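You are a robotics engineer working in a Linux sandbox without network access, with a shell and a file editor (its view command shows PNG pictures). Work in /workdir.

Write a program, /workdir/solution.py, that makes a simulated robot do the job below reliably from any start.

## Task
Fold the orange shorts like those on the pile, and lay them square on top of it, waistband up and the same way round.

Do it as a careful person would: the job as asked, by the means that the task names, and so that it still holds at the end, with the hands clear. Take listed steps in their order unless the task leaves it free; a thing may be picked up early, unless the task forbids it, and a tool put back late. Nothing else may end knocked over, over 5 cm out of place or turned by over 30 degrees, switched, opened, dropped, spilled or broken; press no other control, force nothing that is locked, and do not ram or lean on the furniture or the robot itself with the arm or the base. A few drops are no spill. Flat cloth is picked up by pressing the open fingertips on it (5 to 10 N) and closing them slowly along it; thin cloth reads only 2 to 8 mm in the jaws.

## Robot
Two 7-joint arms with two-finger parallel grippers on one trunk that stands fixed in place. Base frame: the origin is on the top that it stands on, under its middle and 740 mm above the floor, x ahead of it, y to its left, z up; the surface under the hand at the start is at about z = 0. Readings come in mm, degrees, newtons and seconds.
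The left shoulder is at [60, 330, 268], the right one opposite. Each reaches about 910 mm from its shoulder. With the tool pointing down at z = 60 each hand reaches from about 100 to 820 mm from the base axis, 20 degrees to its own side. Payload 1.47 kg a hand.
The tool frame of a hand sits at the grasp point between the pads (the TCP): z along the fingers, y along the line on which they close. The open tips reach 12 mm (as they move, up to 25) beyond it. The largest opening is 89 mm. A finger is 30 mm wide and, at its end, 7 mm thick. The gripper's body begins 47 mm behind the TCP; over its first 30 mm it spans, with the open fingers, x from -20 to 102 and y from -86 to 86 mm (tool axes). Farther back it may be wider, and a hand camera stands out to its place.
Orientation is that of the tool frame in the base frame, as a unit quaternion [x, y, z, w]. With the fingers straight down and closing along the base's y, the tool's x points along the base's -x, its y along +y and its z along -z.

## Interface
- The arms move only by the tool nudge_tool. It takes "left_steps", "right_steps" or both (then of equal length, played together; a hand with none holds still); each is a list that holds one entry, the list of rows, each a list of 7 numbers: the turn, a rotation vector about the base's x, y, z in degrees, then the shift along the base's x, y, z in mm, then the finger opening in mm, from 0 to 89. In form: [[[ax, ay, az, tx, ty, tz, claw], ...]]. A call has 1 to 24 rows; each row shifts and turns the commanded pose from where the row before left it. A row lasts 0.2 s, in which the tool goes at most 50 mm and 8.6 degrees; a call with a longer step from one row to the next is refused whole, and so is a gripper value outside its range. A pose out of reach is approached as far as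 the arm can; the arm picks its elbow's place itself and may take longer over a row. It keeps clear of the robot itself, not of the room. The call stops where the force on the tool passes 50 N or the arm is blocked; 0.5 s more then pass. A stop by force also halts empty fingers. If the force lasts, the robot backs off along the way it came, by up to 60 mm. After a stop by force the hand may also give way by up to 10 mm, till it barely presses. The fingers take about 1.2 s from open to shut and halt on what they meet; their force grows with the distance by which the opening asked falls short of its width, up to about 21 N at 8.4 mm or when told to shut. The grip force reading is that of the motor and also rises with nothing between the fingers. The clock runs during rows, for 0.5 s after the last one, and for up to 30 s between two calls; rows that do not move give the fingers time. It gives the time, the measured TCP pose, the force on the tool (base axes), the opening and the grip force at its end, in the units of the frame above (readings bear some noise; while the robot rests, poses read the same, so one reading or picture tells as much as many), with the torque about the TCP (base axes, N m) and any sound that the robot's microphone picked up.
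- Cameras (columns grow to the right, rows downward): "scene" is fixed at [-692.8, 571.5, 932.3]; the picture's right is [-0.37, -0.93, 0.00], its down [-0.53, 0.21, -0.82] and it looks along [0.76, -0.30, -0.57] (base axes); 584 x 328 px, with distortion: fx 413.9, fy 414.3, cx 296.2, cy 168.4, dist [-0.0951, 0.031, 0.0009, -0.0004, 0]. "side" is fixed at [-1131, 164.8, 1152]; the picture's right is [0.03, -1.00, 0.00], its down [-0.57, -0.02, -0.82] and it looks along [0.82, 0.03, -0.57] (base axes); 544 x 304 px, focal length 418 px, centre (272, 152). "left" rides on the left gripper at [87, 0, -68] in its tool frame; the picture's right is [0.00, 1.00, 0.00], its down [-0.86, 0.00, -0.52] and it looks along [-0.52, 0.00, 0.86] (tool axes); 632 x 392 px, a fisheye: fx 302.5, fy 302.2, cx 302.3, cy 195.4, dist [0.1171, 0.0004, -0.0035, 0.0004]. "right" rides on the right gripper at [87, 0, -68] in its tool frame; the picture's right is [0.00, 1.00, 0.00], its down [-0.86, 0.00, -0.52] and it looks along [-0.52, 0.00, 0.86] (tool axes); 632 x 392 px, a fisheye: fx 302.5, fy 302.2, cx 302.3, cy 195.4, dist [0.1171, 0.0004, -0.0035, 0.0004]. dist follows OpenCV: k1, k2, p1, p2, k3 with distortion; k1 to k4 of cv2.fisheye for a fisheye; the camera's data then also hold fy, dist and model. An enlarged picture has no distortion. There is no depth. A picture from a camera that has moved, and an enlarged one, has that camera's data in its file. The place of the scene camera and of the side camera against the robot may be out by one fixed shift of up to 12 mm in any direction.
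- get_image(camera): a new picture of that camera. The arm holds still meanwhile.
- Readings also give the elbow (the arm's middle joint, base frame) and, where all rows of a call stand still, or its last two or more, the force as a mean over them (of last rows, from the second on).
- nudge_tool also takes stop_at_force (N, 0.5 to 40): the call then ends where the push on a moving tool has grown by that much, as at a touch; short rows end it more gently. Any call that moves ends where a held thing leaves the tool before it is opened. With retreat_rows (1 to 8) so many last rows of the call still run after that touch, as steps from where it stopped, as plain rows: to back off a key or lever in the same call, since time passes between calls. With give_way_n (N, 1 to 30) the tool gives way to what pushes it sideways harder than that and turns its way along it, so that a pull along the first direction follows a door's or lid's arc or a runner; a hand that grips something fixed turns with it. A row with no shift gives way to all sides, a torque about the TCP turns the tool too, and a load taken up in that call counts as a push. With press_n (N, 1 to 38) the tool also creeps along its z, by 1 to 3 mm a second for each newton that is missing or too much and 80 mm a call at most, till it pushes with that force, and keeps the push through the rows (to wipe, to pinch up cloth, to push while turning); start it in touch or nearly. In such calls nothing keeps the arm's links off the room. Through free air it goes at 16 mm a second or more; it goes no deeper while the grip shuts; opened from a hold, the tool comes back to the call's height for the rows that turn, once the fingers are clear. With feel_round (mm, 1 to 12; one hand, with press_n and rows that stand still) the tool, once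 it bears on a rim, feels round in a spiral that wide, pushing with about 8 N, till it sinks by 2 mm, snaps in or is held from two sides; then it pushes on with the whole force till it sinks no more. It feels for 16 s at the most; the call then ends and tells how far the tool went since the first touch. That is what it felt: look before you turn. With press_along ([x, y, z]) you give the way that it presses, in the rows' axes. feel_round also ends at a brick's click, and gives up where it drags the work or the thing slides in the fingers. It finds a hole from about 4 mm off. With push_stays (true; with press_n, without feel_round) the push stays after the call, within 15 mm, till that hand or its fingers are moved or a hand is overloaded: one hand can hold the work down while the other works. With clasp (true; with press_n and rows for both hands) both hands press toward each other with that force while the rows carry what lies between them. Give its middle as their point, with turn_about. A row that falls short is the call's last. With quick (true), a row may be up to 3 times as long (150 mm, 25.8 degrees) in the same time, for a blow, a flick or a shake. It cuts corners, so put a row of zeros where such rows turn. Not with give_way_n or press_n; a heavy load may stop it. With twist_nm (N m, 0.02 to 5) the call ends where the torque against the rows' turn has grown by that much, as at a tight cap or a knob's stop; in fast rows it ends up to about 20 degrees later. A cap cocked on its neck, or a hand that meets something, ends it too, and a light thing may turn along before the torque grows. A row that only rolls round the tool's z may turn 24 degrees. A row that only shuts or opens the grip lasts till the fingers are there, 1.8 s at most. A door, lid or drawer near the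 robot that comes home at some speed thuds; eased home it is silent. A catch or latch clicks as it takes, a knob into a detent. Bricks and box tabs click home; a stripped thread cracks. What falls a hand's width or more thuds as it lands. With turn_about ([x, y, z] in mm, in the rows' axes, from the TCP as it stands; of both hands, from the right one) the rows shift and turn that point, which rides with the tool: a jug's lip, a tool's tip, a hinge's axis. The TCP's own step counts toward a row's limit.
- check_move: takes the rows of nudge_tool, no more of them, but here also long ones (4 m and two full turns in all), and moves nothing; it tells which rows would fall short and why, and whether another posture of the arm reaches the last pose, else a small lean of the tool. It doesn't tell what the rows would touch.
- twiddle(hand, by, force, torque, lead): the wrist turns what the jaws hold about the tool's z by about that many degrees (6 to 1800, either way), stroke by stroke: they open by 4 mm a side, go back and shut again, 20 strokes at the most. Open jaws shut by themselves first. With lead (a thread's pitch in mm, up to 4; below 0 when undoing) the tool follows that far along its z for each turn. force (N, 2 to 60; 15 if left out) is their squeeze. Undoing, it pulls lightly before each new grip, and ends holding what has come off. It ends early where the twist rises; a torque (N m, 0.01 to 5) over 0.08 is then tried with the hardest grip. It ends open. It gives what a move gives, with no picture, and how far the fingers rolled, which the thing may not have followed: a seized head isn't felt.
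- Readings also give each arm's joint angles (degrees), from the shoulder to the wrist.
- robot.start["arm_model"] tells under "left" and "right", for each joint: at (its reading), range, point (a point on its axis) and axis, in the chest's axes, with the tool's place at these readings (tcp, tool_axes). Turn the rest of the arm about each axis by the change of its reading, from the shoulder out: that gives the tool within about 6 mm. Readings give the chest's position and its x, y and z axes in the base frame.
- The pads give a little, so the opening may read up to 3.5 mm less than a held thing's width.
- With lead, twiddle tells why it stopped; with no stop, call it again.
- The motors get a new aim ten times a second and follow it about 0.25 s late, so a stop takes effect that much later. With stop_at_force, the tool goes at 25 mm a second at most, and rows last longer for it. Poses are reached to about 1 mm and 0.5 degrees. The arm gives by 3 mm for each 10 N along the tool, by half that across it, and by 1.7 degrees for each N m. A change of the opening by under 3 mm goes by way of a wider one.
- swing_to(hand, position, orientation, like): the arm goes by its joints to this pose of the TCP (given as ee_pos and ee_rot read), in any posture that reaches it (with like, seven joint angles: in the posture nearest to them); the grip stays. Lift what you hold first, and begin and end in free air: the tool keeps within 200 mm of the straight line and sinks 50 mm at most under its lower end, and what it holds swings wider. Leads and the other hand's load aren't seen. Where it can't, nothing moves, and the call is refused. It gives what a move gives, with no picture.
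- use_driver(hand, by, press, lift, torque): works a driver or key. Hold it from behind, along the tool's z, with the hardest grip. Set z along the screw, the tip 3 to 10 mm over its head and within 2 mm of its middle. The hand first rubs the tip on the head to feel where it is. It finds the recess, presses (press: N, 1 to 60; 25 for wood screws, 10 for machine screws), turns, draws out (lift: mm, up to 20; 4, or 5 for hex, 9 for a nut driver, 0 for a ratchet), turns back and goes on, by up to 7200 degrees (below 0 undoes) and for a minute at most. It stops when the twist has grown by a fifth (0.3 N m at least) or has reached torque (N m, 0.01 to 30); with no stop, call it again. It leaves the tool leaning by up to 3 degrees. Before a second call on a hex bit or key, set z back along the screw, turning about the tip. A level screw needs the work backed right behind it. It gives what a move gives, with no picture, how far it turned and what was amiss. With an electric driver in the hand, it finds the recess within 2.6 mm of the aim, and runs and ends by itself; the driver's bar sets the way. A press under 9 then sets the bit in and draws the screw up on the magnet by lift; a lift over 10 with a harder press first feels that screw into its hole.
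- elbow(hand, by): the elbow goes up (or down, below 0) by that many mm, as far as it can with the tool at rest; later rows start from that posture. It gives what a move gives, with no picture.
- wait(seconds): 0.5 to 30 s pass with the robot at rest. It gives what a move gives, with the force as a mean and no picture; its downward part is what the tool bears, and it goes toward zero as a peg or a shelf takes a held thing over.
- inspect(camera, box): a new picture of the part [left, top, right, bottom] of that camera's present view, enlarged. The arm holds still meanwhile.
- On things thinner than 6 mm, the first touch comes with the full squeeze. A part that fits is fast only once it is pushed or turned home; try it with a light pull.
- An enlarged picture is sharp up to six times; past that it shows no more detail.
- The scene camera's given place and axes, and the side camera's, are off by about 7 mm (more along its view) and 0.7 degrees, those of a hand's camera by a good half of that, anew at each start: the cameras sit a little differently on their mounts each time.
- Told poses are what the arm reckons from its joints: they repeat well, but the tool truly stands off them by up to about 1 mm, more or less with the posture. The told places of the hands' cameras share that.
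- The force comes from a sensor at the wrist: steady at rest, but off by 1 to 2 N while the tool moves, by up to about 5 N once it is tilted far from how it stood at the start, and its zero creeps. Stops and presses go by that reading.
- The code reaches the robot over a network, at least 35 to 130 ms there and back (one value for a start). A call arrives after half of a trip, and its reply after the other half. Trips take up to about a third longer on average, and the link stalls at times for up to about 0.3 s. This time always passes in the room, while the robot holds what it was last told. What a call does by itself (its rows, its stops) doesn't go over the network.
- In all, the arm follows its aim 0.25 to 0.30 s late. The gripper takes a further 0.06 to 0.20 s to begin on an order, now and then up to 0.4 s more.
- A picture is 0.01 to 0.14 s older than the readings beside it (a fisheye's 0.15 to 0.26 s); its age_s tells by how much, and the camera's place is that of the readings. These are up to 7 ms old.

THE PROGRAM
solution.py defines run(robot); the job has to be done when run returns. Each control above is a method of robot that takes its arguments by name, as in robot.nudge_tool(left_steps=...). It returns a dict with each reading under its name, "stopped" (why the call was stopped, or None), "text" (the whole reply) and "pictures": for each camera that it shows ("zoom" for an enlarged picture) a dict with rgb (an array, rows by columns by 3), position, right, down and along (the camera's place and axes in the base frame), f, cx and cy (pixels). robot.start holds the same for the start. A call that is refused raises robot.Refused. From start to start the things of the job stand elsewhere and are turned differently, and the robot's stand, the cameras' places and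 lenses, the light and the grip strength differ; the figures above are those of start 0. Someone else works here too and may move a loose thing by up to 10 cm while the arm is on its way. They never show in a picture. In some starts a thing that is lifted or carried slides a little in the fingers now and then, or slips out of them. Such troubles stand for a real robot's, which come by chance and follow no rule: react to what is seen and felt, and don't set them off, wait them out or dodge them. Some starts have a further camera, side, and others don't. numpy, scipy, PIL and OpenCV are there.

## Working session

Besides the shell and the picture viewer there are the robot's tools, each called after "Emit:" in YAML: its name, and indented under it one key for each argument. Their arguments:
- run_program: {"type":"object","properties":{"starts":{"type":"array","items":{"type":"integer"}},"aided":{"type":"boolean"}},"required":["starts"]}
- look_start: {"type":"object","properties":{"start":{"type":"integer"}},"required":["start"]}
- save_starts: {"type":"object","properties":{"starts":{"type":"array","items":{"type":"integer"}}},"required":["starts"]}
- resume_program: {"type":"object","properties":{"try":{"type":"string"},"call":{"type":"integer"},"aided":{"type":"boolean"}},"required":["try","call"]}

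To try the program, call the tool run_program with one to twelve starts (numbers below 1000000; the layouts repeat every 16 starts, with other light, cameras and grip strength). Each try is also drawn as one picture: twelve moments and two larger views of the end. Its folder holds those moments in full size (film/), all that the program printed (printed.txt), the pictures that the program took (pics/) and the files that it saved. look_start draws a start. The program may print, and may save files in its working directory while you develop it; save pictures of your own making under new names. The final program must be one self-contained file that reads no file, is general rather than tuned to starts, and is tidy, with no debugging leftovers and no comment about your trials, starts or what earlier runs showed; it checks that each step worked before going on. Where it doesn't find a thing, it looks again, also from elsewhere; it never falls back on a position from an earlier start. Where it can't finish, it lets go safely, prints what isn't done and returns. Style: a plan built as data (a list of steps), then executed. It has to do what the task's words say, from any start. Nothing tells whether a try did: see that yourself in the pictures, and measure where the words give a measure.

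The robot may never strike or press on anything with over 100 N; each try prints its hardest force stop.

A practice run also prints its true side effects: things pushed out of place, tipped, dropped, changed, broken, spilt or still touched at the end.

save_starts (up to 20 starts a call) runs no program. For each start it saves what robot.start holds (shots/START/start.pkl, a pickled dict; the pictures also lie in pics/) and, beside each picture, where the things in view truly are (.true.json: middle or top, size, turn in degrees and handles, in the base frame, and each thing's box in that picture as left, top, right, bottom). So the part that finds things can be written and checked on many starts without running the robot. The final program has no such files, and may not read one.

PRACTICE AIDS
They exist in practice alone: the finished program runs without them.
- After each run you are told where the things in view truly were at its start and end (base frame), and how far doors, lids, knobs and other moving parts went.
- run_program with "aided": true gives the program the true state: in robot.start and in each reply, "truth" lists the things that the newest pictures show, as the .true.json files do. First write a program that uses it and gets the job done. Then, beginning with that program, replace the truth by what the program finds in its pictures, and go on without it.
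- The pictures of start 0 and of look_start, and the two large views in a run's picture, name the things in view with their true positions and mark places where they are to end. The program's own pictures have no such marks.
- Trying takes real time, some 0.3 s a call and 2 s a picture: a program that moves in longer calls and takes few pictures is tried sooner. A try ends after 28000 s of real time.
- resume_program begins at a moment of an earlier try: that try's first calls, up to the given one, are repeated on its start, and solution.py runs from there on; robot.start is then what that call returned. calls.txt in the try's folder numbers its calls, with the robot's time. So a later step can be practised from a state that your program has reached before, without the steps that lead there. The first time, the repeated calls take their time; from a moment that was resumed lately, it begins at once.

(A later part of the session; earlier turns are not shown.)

View /workdir/dev/m1.png

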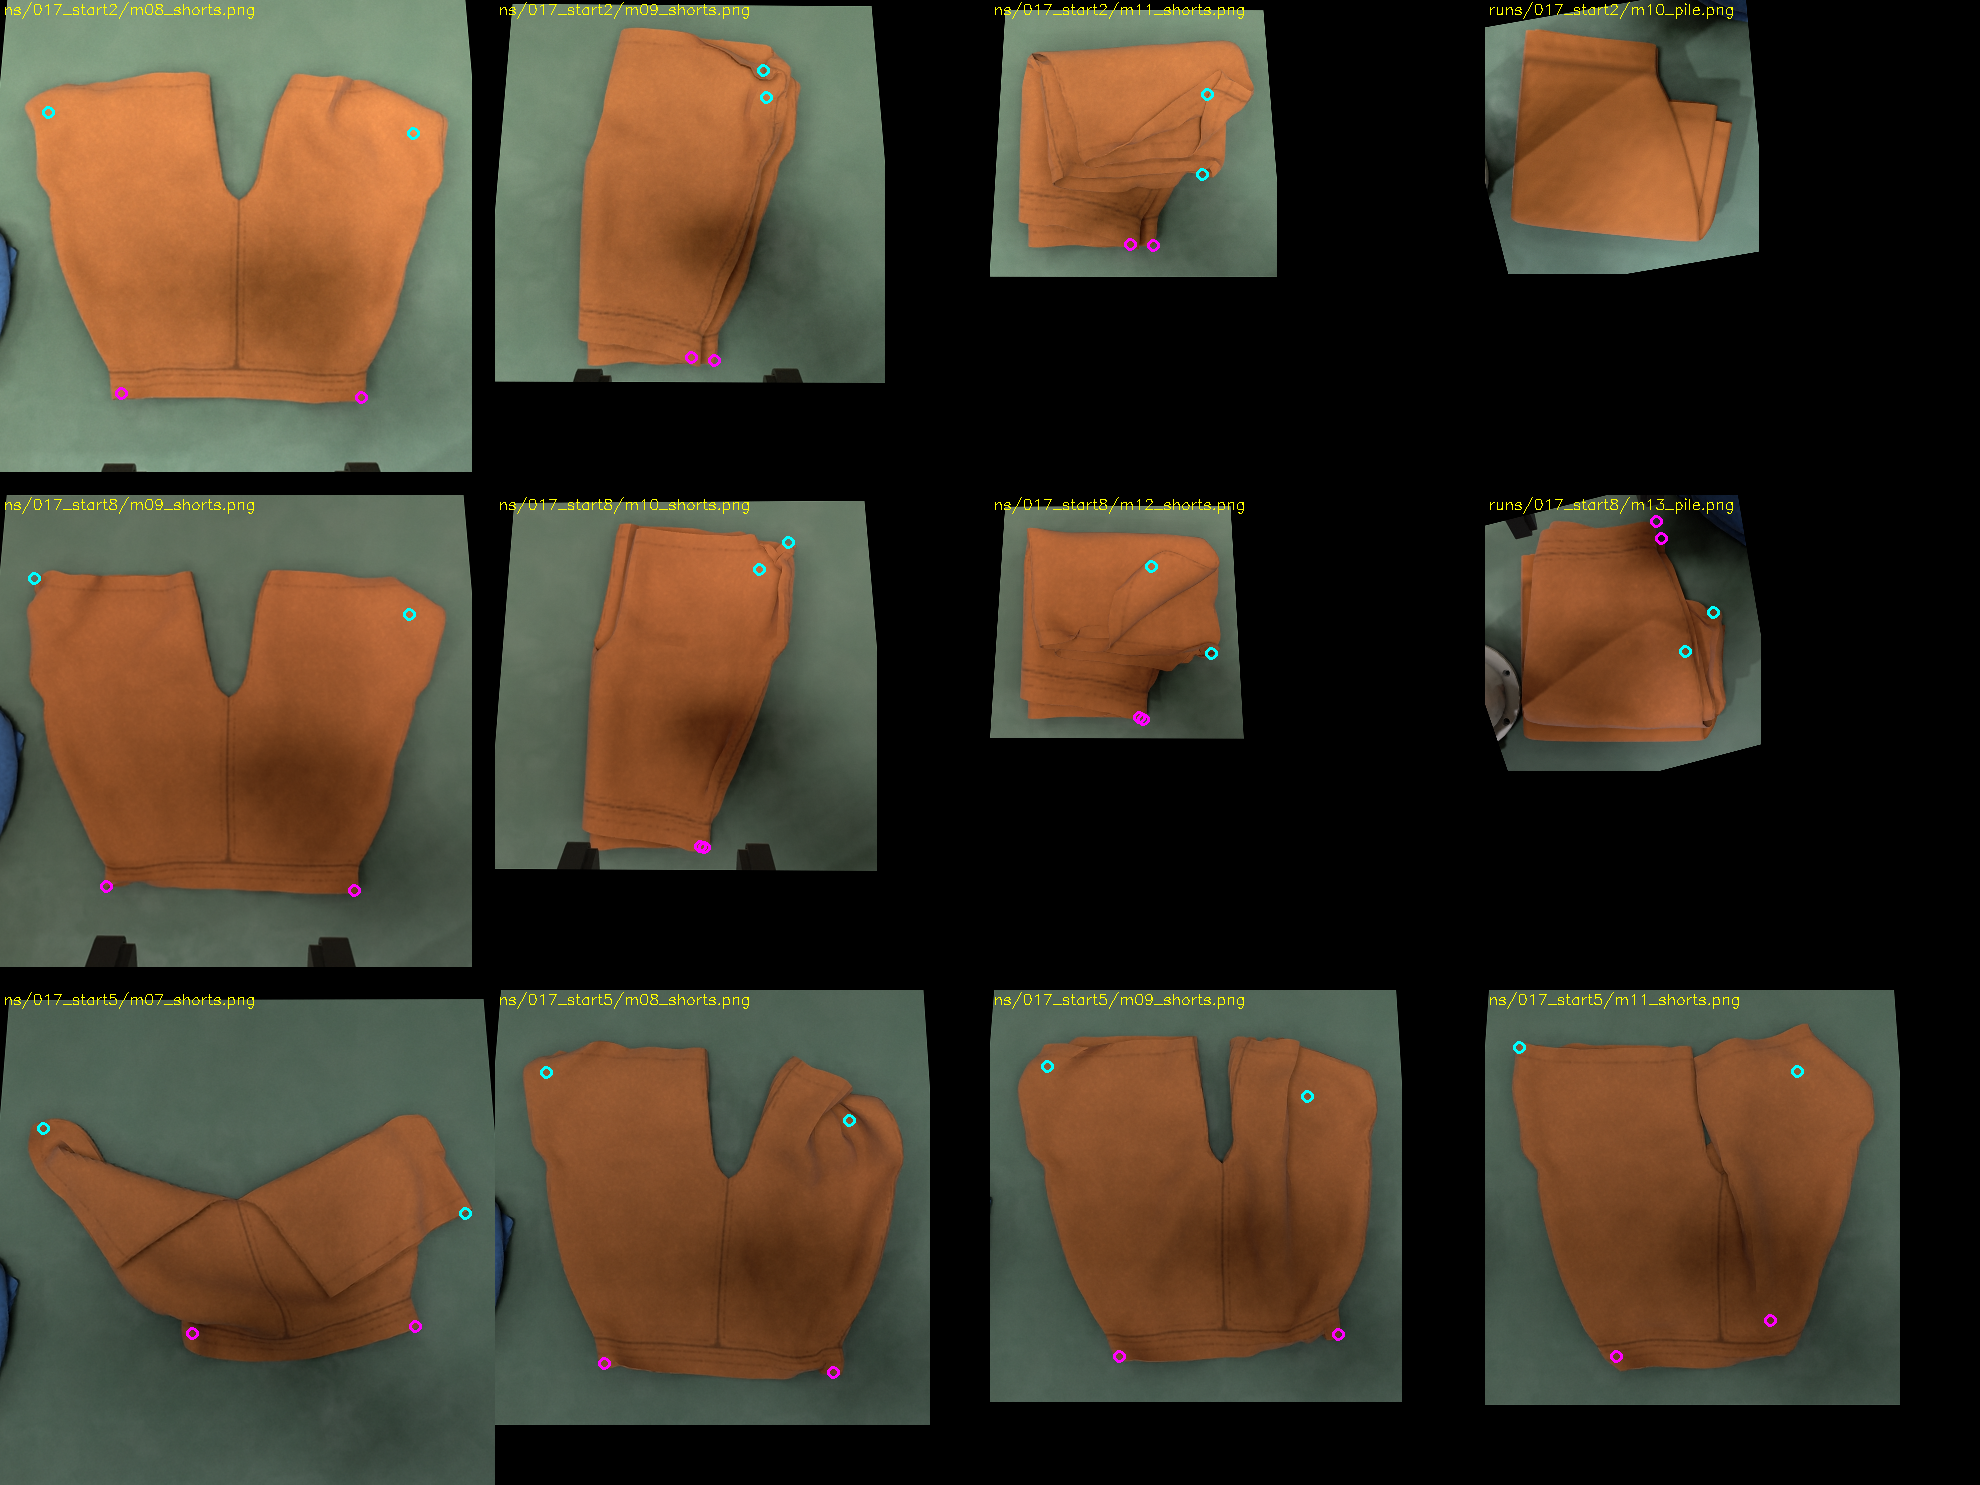

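View /workdir/runs/017_start8/film.png

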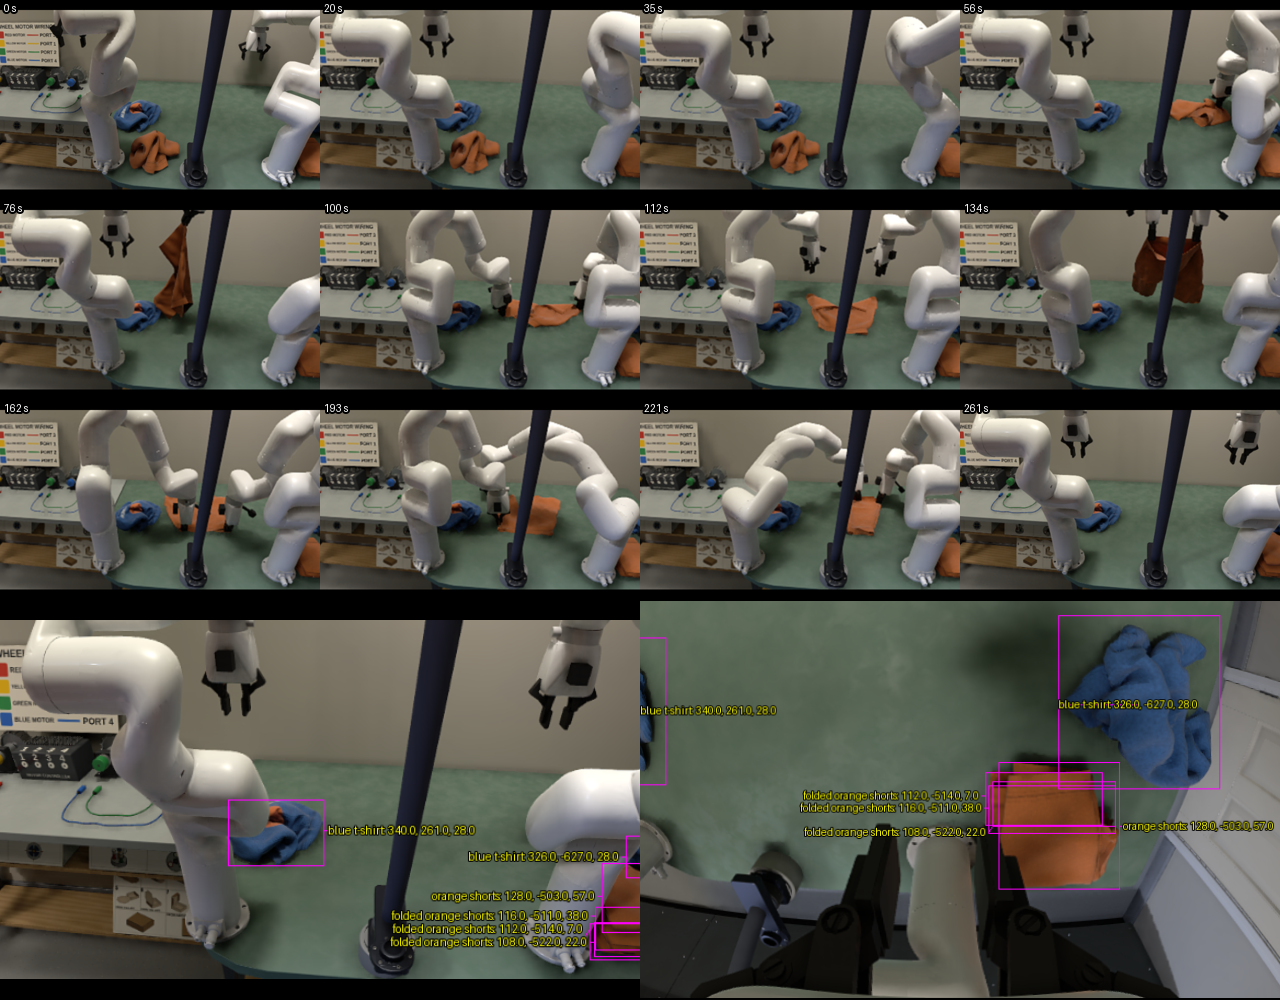

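```bash
cd /workdir; sed -n '/## fold leg on leg/,$p' runs/017_start8/log.txt | sed -E 's/\(\[.*\)\]//' | cut -c1-200; sed -n '/## fold leg on leg/,/recover/p' runs/017_start2/log.txt | grep -E 'seen|fit' | cut -c1-200
```

```text
## fold leg on leg t=179 real=750 call=81
  fit flat [246, -60] -0.6 1 iou 0.939 gap 18
   82 swing t=182 r[510,133,227] F[0,0,0] w32.0 q[50,42,-6,56,0,86,46] 
   83 swing t=184 l[313,80,227] F[0,0,0] w32.0 q[28,-25,14,142,11,60,34] 
   84 nudge t=186 l[313,81,32] F[0,0,0] w43.9 q[27,2,17,155,10,20,34] r[529,133,33] F[0,0,0] w43.9 q[49,54,-5,69,1,61,46] 
   85 nudge t=193 l[314,60,27] F[2,2,7] w3.6 q[28,5,17,153,7,18,39] r[529,114,27] F[-1,1,7] w6.8 q[48,51,-5,75,1,58,45] 
   86 nudge t=198 l[308,-190,34] F[1,0,1] w3.2 q[55,51,19,74,-22,77,78] r[525,-255,32] F[-2,2,5] w4.4 q[9,20,-6,128,38,37,-28] 
   87 nudge t=200 l[307,-200,182] F[0,0,0] w32.0 q[49,32,23,82,-15,75,73] r[524,-265,182] F[0,0,0] w32.4 q[15,2,-10,122,8,55,1] 
## fold the legs up t=200 real=889 call=87
   88 swing t=203 l[340,330,344] F[0,0,0] w32.0 q[0,-38,0,131,0,87,0] 
   89 swing t=205 r[338,-158,408] F[0,0,0] w32.4 q[36,-41,3,128,-11,77,39] 
 seen m10 [413, -162] area 53 T[[550,-272,17],[523,-243,1],[245,-188,11],[246,-184,23]] n[246,-73,17] open 0.47 top 31.0
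  fit half [247, -65] -1.9 -1 iou 0.934 gap 14
   92 swing t=207 r[512,-266,228] F[0,0,0] w32.4 q[13,0,-10,117,11,67,92] 
   93 swing t=211 l[513,-150,229] F[0,0,0] w32.0 q[41,39,2,63,10,76,128] 
   94 nudge t=214 l[560,-151,34] F[0,0,0] w43.9 q[39,58,2,62,12,59,122] r[543,-267,34] F[0,0,0] w44.5 q[7,23,-3,122,19,40,82] 
   95 nudge t=221 l[542,-152,31] F[2,-1,7] w6.0 q[40,54,2,69,12,55,122] r[526,-266,30] F[2,-1,7] w7.5 q[8,21,-3,126,20,37,82] 
   96 nudge t=224 l[332,-138,40] F[1,1,3] w4.8 q[64,24,-4,125,-2,18,149] r[332,-254,40] F[0,0,0] w4.0 q[26,-15,-7,176,31,7,82] 
   97 nudge t=228 l[319,-138,188] F[0,0,0] w31.6 q[65,12,-4,110,0,54,148] r[321,-250,190] F[0,0,0] w32.0 q[42,-47,-25,160,-19,61,126] 
## measure the pile t=228 real=1045 call=97
   98 swing t=230 r[194,-472,324] F[0,0,0] w32.0 q[-26,-46,-1,138,-14,102,136] 
 pile m11 [112, -498] [ T[[311,-257,19],[398,-197,22],[245,-189,10],[247,-185,23]] n[246,-74,17] open 0.3 top 52.0
  fit folded [214, -404] -179.5 1 iou 0.955 gap 10
## lay them on the pile t=230 real=1050 call=100
   101 swing t=234 l[339,330,344] F[0,0,0] w31.6 q[0,-38,0,131,0,88,0] 
   102 swing t=236 r[272,-167,348] F[0,-1,0] w32.0 q[52,-55,-1,144,-17,79,53] 
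 seen m12 [346, -158] area 32 T[[311,-257,19],[398,-197,22],[245,-189,10],[247,-185,23]] n[246,-74,17] open 0.3 top 52.0
  fit folded [246, -64] -2.6 -1 iou 0.894 gap 15
  packet [246, -66] -1.5 [190, 197]
   105 swing t=239 r[432,-163,233] F[0,0,0] w32.0 q[21,3,-1,111,7,85,110] 
   106 nudge t=240 r[432,-162,38] F[0,0,0] w56.0 q[21,20,0,124,10,55,106] 
   107 nudge t=244 r[410,-161,32] F[2,0,11] w10.4 q[21,17,0,129,10,52,106] 
   108 nudge t=249 r[243,-504,259] F[0,0,-1] w8.5 q[2,-56,-32,148,-26,85,76] 
   109 nudge t=252 r[51,-501,84] F[2,-1,1] w8.1 q[-68,-95,-85,172,-57,88,15] 
   110 nudge t=254 r[41,-502,237] F[1,0,0] w32.0 q[-48,-86,-35,158,-28,98,31] 
## check the pile t=254 real=1157 call=110
   111 swing t=257 r[193,-480,334] F[0,0,0] w32.0 q[-28,-44,-1,136,-15,103,135] 
 pile m13 [127, -500] [ T[[155,-599,53],[116,-571,46],[246,-542,38],[229,-547,24]] n[244,-433,25] open 0.32 top 79.0
  OVERHANG [33, 0, -3, -3]
## take the hands away t=257 real=1162 call=113
   114 swing t=261 r[340,-330,345] F[0,0,0] w32.0 q[0,-39,0,131,0,87,0] 
END real=1165
  fit flat [255, -63] -1.3 1 iou 0.948 gap 24
 seen m09 [423, -157] area 56 T[[545,-243,30],[518,-246,1],[255,-194,10],[258,-171,23]] n[256,-69,10] open 0.49 top 37.0
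  fit half [256, -62] -0.7 -1 iou 0.947 gap 14
  fit folded [211, -445] 174.7 1 iou 0.963 gap 8
 seen m11 [365, -161] area 37 T[[327,-243,13],[407,-248,37],[256,-194,10],[257,-171,23]] n[256,-71,7] open 0.33 top 44.0
  fit folded [257, -70] 2.5 -1 iou 0.900 gap 29
```

```bash
cd /workdir; head -22 runs/017_start10/log.txt | sed -E 's/ q\[[^]]*\]//g' | cut -c1-170; grep -h 'pile m0[13]' runs/017_*/log.txt | cut -c1-110; sed -n '/## lay them flat/,$p' runs/017_start5/log.txt | head -32 | cut -c1-170
```

```text
## find the shorts and the pile t=0 real=0 call=0
   1 swing t=4 l[339,330,345] F[0,0,0] w88.8 
   2 swing t=7 r[340,-330,344] F[0,0,0] w88.8 
   3 nudge t=8 l[339,330,345] F[0,0,0] w45.1 r[340,-330,344] F[0,0,0] w45.1 
   4 swing t=10 r[327,-64,527] F[0,0,0] w45.1 
   6 swing t=12 r[205,-12,428] F[0,0,0] w45.1 
  fit folded [214, -463] 150.6 1 iou 0.484 gap 65
  fit folded [197, 117] -156.7 -1 iou 0.620 gap 47
   8 swing t=16 l[34,143,317] F[0,0,0] w45.1 
 pile m01 [55, 162] [] T[[92,154,1],[74,235,2],[23,198,1],[25,157,1]] n[-49,145,6] open 0.25 top 110.0
  fit folded [-57, 234] 11.1 -1 iou 0.665 gap 47
   11 swing t=19 r[161,-494,318] F[0,0,0] w45.1 
 pile m02 [45, -555] [([56, -568, 38], -89.0), ([48, -579, 22], -88.0), ([53, -573, 7], -90.0)] T[[92,154,1],[74,235,2],[23,198,1],[25,157,1]] n[-49,145,6] open 0.25 top 
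  fit folded [144, -459] -178.5 1 iou 0.959 gap 12
## feel the pile's height t=19 real=32 call=13
   14 swing t=23 r[77,-577,224] F[0,0,0] w45.1 
   15 nudge t=24 r[77,-576,154] F[0,0,0] w0.0 
   16 nudge t=29 r[77,-578,71] F[0,1,3] w0.0 STOP stopped in row 10 (right hand): the force on the tool changed by as much as was asked; the commanded pose now lies on th
   17 nudge t=30 r[78,-576,223] F[0,0,0] w44.8 
## check the camera t=30 real=47 call=17
   18 swing t=33 r[128,-559,323] F[0,0,0] w44.8 
 pile m03 [45, -554] [([56, -568, 38], -89.0), ([48, -579, 22], -88.0), ([53, -573, 7], -90.0)] T[[92,154,1],[74,235,2],[23,198,1],[25,157,1]] n[-49,145,6] open 0.25 top 
 pile m01 [114, -494] [([121, -509, 38], -89.0), ([113, -520, 22], -88.0), ([117, -513, 7], -90.0)] T[[103,207
 pile m03 [113, -498] [([121, -509, 38], -89.0), ([113, -520, 22], -88.0), ([117, -513, 7], -90.0)] T[[103,207
 pile m01 [55, 162] [] T[[92,154,1],[74,235,2],[23,198,1],[25,157,1]] n[-49,145,6] open 0.25 top 110.0
 pile m03 [45, -554] [([56, -568, 38], -89.0), ([48, -579, 22], -88.0), ([53, -573, 7], -90.0)] T[[92,154,1],[
 pile m01 [94, -529] [([104, -543, 38], -96.0), ([93, -548, 22], -95.0), ([99, -539, 7], -97.0)] T[[142,154,1]
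 pile m03 [105, -527] [([104, -543, 38], -96.0), ([93, -548, 22], -95.0), ([99, -539, 7], -97.0)] T[[142,154,1
 pile m01 [96, -542] [([104, -551, 38], -82.0), ([98, -559, 22], -81.0), ([102, -553, 7], -83.0)] T[[142,154,1
 pile m03 [100, -540] [([104, -551, 38], -82.0), ([98, -559, 22], -81.0), ([102, -553, 7], -83.0)] T[[142,154,
 pile m01 [49, -508] [([55, -525, 38], -96.0), ([45, -530, 22], -95.0), ([51, -521, 7], -98.0)] T[[4,156,1],[2
 pile m03 [56, -513] [([55, -525, 38], -96.0), ([45, -530, 22], -95.0), ([51, -521, 7], -98.0)] T[[4,156,1],[2
 pile m01 [91, -510] [([97, -519, 38], -92.0), ([88, -528, 22], -91.0), ([93, -519, 7], -94.0)] T[[142,154,1],
 pile m03 [89, -504] [([97, -519, 38], -92.0), ([88, -528, 22], -91.0), ([93, -519, 7], -94.0)] T[[142,154,1],
 pile m01 [90, -533] [([96, -548, 38], -85.0), ([90, -557, 22], -84.0), ([94, -552, 7], -87.0)] T[[142,154,1],
 pile m03 [89, -536] [([96, -548, 38], -85.0), ([90, -557, 22], -84.0), ([94, -552, 7], -87.0)] T[[142,154,1],
 pile m01 [109, -504] [([116, -511, 38], -90.0), ([108, -522, 22], -89.0), ([112, -514, 7], -91.0)] T[[142,154
 pile m03 [113, -492] [([116, -511, 38], -90.0), ([108, -522, 22], -89.0), ([112, -514, 7], -91.0)] T[[142,154
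## lay them flat t=117 real=485 call=57
 > hang_by_waist
  band 227 True
   58 swing t=120 r[350,-222,226] F[0,0,0] w31.5 q[-9,-41,26,150,18,64,90] 
   59 swing t=123 l[331,-42,227] F[0,0,0] w31.9 q[47,-4,9,122,-4,59,138] 
   60 nudge t=125 l[332,-40,33] F[0,0,0] w52.1 q[52,17,2,133,-11,28,144] r[350,-222,33] F[0,0,0] w51.7 q[-17,-8,42,166,14,16,98] 
   61 nudge t=133 l[356,-46,28] F[-1,0,7] w2.5 q[51,20,2,129,-10,28,141] r[376,-220,28] F[0,1,6] w2.9 q[-24,-1,44,161,0,15,106] 
   62 nudge t=135 l[384,24,412] F[1,0,0] w2.1 q[41,-4,2,91,0,93,133] r[383,-153,412] F[0,0,-1] w2.9 q[-17,-24,34,105,13,95,105] 
   63 nudge t=139 l[385,24,412] F[0,0,0] w2.1 q[39,-4,4,91,0,93,133] r[383,-153,413] F[0,0,-1] w2.9 q[-18,-24,34,105,13,96,105] 
   64 nudge t=144 l[263,24,34] F[0,0,0] w2.1 q[43,3,13,152,-13,22,159] r[262,-154,33] F[0,0,0] w2.9 q[4,-18,49,172,31,20,113] 
   65 nudge t=146 l[252,24,184] F[0,0,0] w31.9 q[52,-18,6,144,1,54,148] r[253,-153,184] F[0,0,0] w31.9 q[10,-49,31,159,24,66,111] 
   66 swing t=150 l[340,330,345] F[0,0,0] w31.9 q[0,-38,0,131,0,88,0] 
   67 swing t=152 r[325,-66,527] F[0,0,0] w31.9 q[32,-22,16,92,-9,95,45] 
 seen m08 [414, -49] area 95 T[[553,116,1],[505,-187,1],[253,-171,15],[262,58,10]] n[248,-52,1] open 0.81 top 51.0
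  fit flat [252, -47] -5.0 1 iou 0.868 gap 71
 > hang_by_waist
  band 199 True
   70 swing t=155 r[243,-111,227] F[0,0,0] w31.9 q[18,-46,29,151,18,68,115] 
   71 swing t=158 l[254,42,228] F[1,0,0] w31.9 q[40,-27,17,143,4,60,122] 
   72 nudge t=160 l[254,42,32] F[1,0,0] w52.1 q[32,1,24,156,-12,20,137] r[243,-111,33] F[0,0,0] w52.1 q[10,-14,49,168,18,20,122] 
   73 nudge t=167 l[278,32,27] F[-1,0,7] w6.5 q[31,5,22,152,-16,20,138] r[269,-105,28] F[0,-1,10] w2.9 q[0,-8,53,165,7,17,127] 
   74 nudge t=170 l[385,5,411] F[0,0,0] w2.1 q[24,-1,21,88,0,94,134] r[383,-136,412] F[0,0,0] w2.9 q[0,-19,24,104,8,94,113] 
   75 nudge t=171 l[384,4,415] F[0,0,-1] w2.1 q[24,-1,21,88,1,93,135] r[385,-132,414] F[0,0,0] w2.9 q[0,-19,25,103,8,94,114] 
   76 nudge t=172 l[384,8,415] F[0,-2,-1] w2.1 q[23,-2,21,89,1,93,134] r[384,-139,415] F[0,3,0] w2.9 q[-1,-19,24,104,8,94,113] STOP stopped in row 2 (right hand): the for
   77 nudge t=173 l[385,-6,415] F[0,0,-1] w2.1 q[24,1,22,85,0,94,136] r[384,-124,415] F[0,0,0] w2.9 q[0,-18,26,102,8,94,115] 
   78 nudge t=176 l[385,-6,414] F[0,0,-1] w2.1 q[23,1,23,86,0,94,136] r[385,-124,415] F[0,0,0] w2.9 q[-2,-18,27,102,8,94,114] 
   79 nudge t=181 l[262,-6,34] F[1,0,1] w2.1 q[32,8,27,147,-19,24,165] r[263,-124,34] F[1,0,1] w2.9 q[13,-12,39,168,12,19,130] 
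   80 nudge t=183 l[252,-6,184] F[0,0,0] w31.9 q[33,-15,27,139,7,54,145] r[253,-124,184] F[0,0,0] w31.5 q[22,-40,24,157,16,61,123] 
   81 swing t=187 l[340,330,345] F[1,0,0] w31.9 q[0,-39,0,131,0,87,0] 
   82 swing t=189 r[325,-66,527] F[0,0,0] w31.5 q[31,-22,16,93,-8,95,45] 
 seen m09 [414, -63] area 92 T[[537,93,1],[507,-167,2],[269,-198,10],[247,21,12]] n[246,-87,1] open 0.8 top 45.0
  fit flat [250, -91] 2.9 1 iou 0.805 gap 68
```

View /workdir/runs/017_start5/film.png

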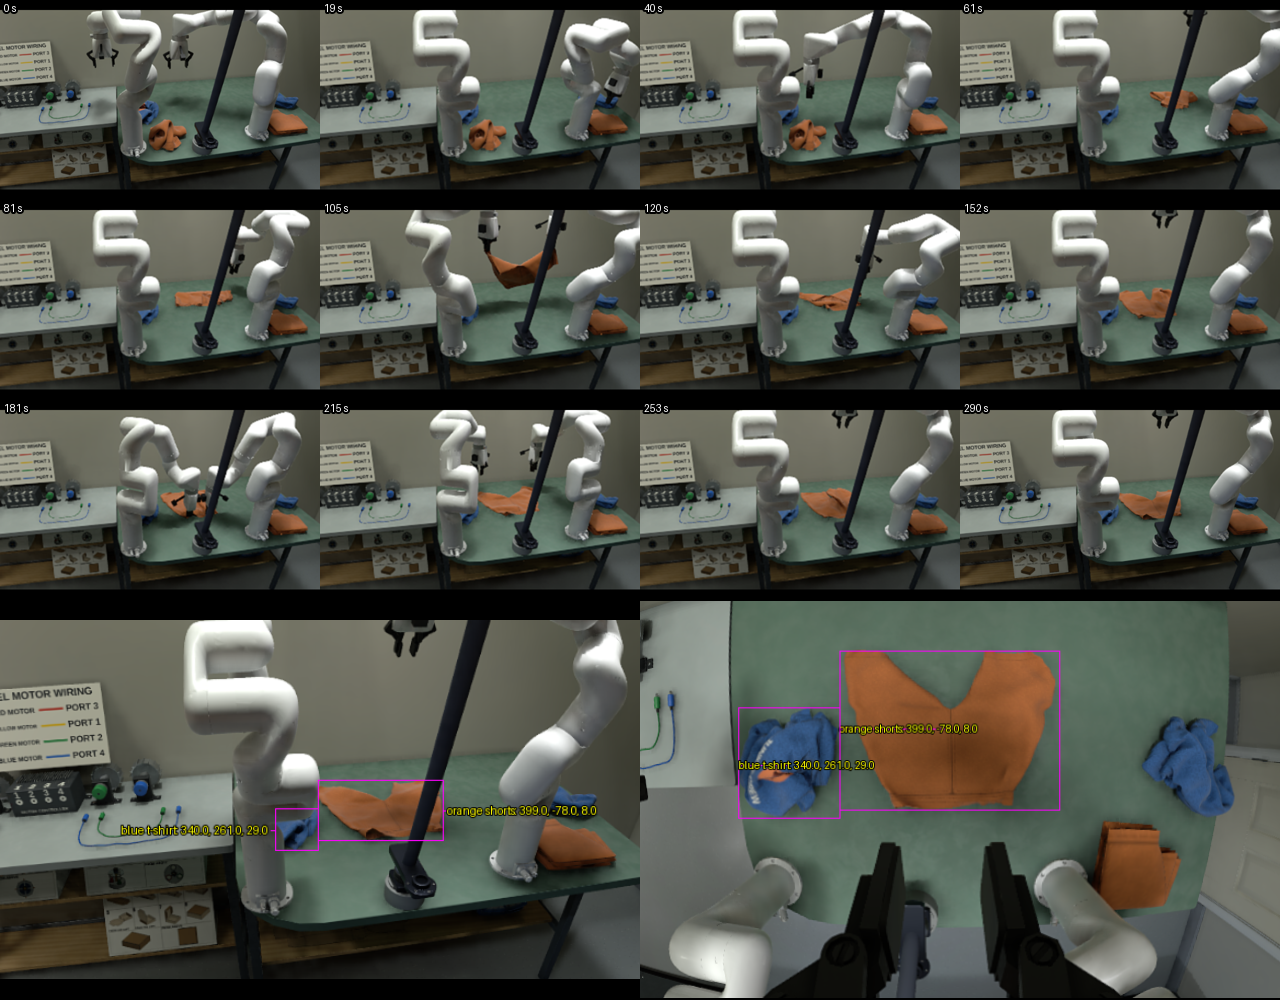

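```bash
cd /workdir; ls; ls dev runs; wc -l dev/core.py; cat dev/mk.sh; cat dev/hook.py
```

```text
dev
pics
runs
shots
solution.py
start0
dev:
band.py
core.py
core_v1.py
e1.py
e2.py
e3.py
e4.py
e5.py
e6.py
e7.py
hook.py
k1.py
k2.py
kin.py
last.sh
lib.py
m1.png
m2.png
m3.png
maps.py
mk.sh
mont.py
pinches.py
prof.py
ridge.py
see.py
sum.sh
t1.py
t2.py
t3.py
view.py

runs:
002_start1
003_start0
004_start1
005_start1
006_start0
006_start1
006_start4
007_start0
007_start1
007_start13
007_start4
007_start6
007_start9
008_start0
008_start1
008_start13
008_start4
008_start6
008_start9
009_start0
010_start0
011_start0
012_start0
013_start0
014_start0
015_start0
016_start0
016_start1
016_start13
016_start4
016_start6
016_start9
017_start0
017_start10
017_start2
017_start3
017_start4
017_start5
017_start7
017_start8
932 dev/core.py
#!/bin/bash
cd /workdir; cat dev/core.py dev/hook.py > solution.py; for a in "$@"; do echo "$a" >> solution.py; done; python3 -c "import solution"


# ======== development hooks
import time as _time, traceback as _tb, functools as _ft
_T0 = _time.time(); _N = [0]; _TRUTH = {}
def log(*a):
    with open('log.txt', 'a') as f: print(*a, file=f)
def _r(x): return np.round(np.asarray(x, float)).astype(int).tolist()
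class _Spy:
    def __init__(s, robot): s._r = robot; s.start = robot.start; s.Refused = robot.Refused; s.t = robot.start['time']; s.n = 0
    def __getattr__(s, name):
        f = getattr(s._r, name)
        def g(**k):
            s.n += 1
            if s.t > globals().get('T_MAX', 1e9): raise SystemExit
            try: r = f(**k)
            except s.Refused as e: log('   REFUSED', name, e, k if name == 'swing_to' else ''); raise
            s.t = r.get('time', s.t)
            for t in r.get('truth', []): _TRUTH[t['name'] + (str(round(t['centre'][2] / 15 - .5)) if 'folded' in t['name'] else '')] = t
            if name in ('nudge_tool', 'swing_to'):
                hs = [k['hand']] if 'hand' in k else [h for h in HANDS if h + '_steps' in k]
                log(f'   {s.n} {name[:5]} t={s.t:.0f}', *[f"{h[0]}{_r(r[h+'_ee_pos'])} F{_r(r[h+'_ft_force'])} w{r[h+'_grip_width']} q{_r(r[h+'_joint angles'])}".replace(', ', ',') for h in hs],
                    'STOP ' + str(r['stopped']) if r['stopped'] else '', *['NOTE ' + l for l in r['text'].splitlines() if 'short' in l and 'shorts' not in l or 'heard' in l or 'sound' in l])
            return r
        return g
def _truth():
    t = _TRUTH.get('orange shorts')
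    return f"T{_r(t['own_corners'])} n{_r(t['neck'])} open {t['lies_open']} top {t['top_z']}".replace(', ', ',') if t else ''
def _save(cloth, tag, outline=None):
    im = cloth.map.rgb[..., ::-1].copy(); m = cloth.map
    def px(p): return tuple(int(x) for x in ((m.corner - np.asarray(p)[:2]) / m.cell)[::-1])
    _N[0] += 1
    np.savez_compressed(f'm{_N[0]:02d}.npz', rgb=m.rgb, mask=cloth.mask, seen=m.seen, corner=m.corner, cell=m.cell, truth=np.array(_TRUTH.get('orange shorts', {}).get('own_corners', [])))
    for i, p in enumerate(_TRUTH.get('orange shorts', {}).get('own_corners', [])): cv2.circle(im, px(p), 5, (255, 255, 0) if i < 2 else (255, 0, 255), 2)
    cv2.imwrite(f'm{_N[0]:02d}_{tag}.png', im)
def _wrap(cls, name, after=None):
    f = getattr(cls, name)
    @_ft.wraps(f)
    def g(self, *a, **k):
        r = f(self, *a, **k)
        if after: after(self, r, *a, **k)
        return r
    setattr(cls, name, g)
def _say(cls, name):
    f = getattr(cls, name)
    def g(self, *a, **k):
        log(' >', name); return f(self, *a, **k)
    setattr(cls, name, g)
_wrap(Job, 'see_shorts', lambda s, r, *a, **k: (_save(r, 'shorts'), log(f' seen m{_N[0]:02d}', _r(r.centre), 'area', round(len(r.points) * r.map.cell ** 2 / 1e3), _truth())))
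_wrap(Job, 'see_pile', lambda s, r, *a, **k: (_save(r, 'pile'), log(f' pile m{_N[0]:02d}', _r(r.centre), [(_r(t['centre']), t['yaw']) for n, t in _TRUTH.items() if 'folded' in n], _truth())))
_wrap(Cloth, 'fit', lambda s, r, o, *a: log('  fit', {len(FLAT): 'flat', len(FOLDED): 'folded', len(LEG_ON_LEG): 'half'}[len(o)], _r(r[0].origin), round(angle_of(r[0].u), 1), r[0].side, 'iou %.3f gap %.0f' % (r[1], s.gap(r[0].place(o)))))
_wrap(Job, 'see_packet', lambda s, r: log('  packet', _r(r[1].origin), round(angle_of(r[1].u), 1), _r(r[2])))
_wrap(Job, 'measure_pile', lambda s, r, *a: log('  PILE', np.round(s.pile.origin, 1), round(angle_of(s.pile.u), 1), _r(s.pile_size), 'top', round(s.pile_top, 1)))
_wrap(Job, 'waist_grips', lambda s, r, c, l: log('  band', c.waistband and round(c.waistband.span), bool(r)))
for _n in ('draw_out', 'spread', 'hang_by_waist', 'recover'): _say(Job, _n)
def _step(step):
    def act(job):
        log(f'## {step.name} t={job.robot.t:.0f} real={_time.time() - _T0:.0f} call={job.robot.n}')
        if step.name == globals().get('STOP_AT'): raise SystemExit
        try: step.action(job)
        except Exception as e: log('!! ', repr(e)); raise
        finally:
            if step.action.__name__ == 'aim_camera': log('  squint', job.squint['right'] * 370)
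            if step.action.__name__ == 'check_pile': log('  OVERHANG', _r(getattr(job, 'overhang', [])))
    return replace(step, action=act)
PLAN = [_step(s) for s in PLAN]
_run = run
def run(robot):
    try: _run(_Spy(robot))
    except SystemExit: pass
    log('END real=%.0f' % (_time.time() - _T0))
```

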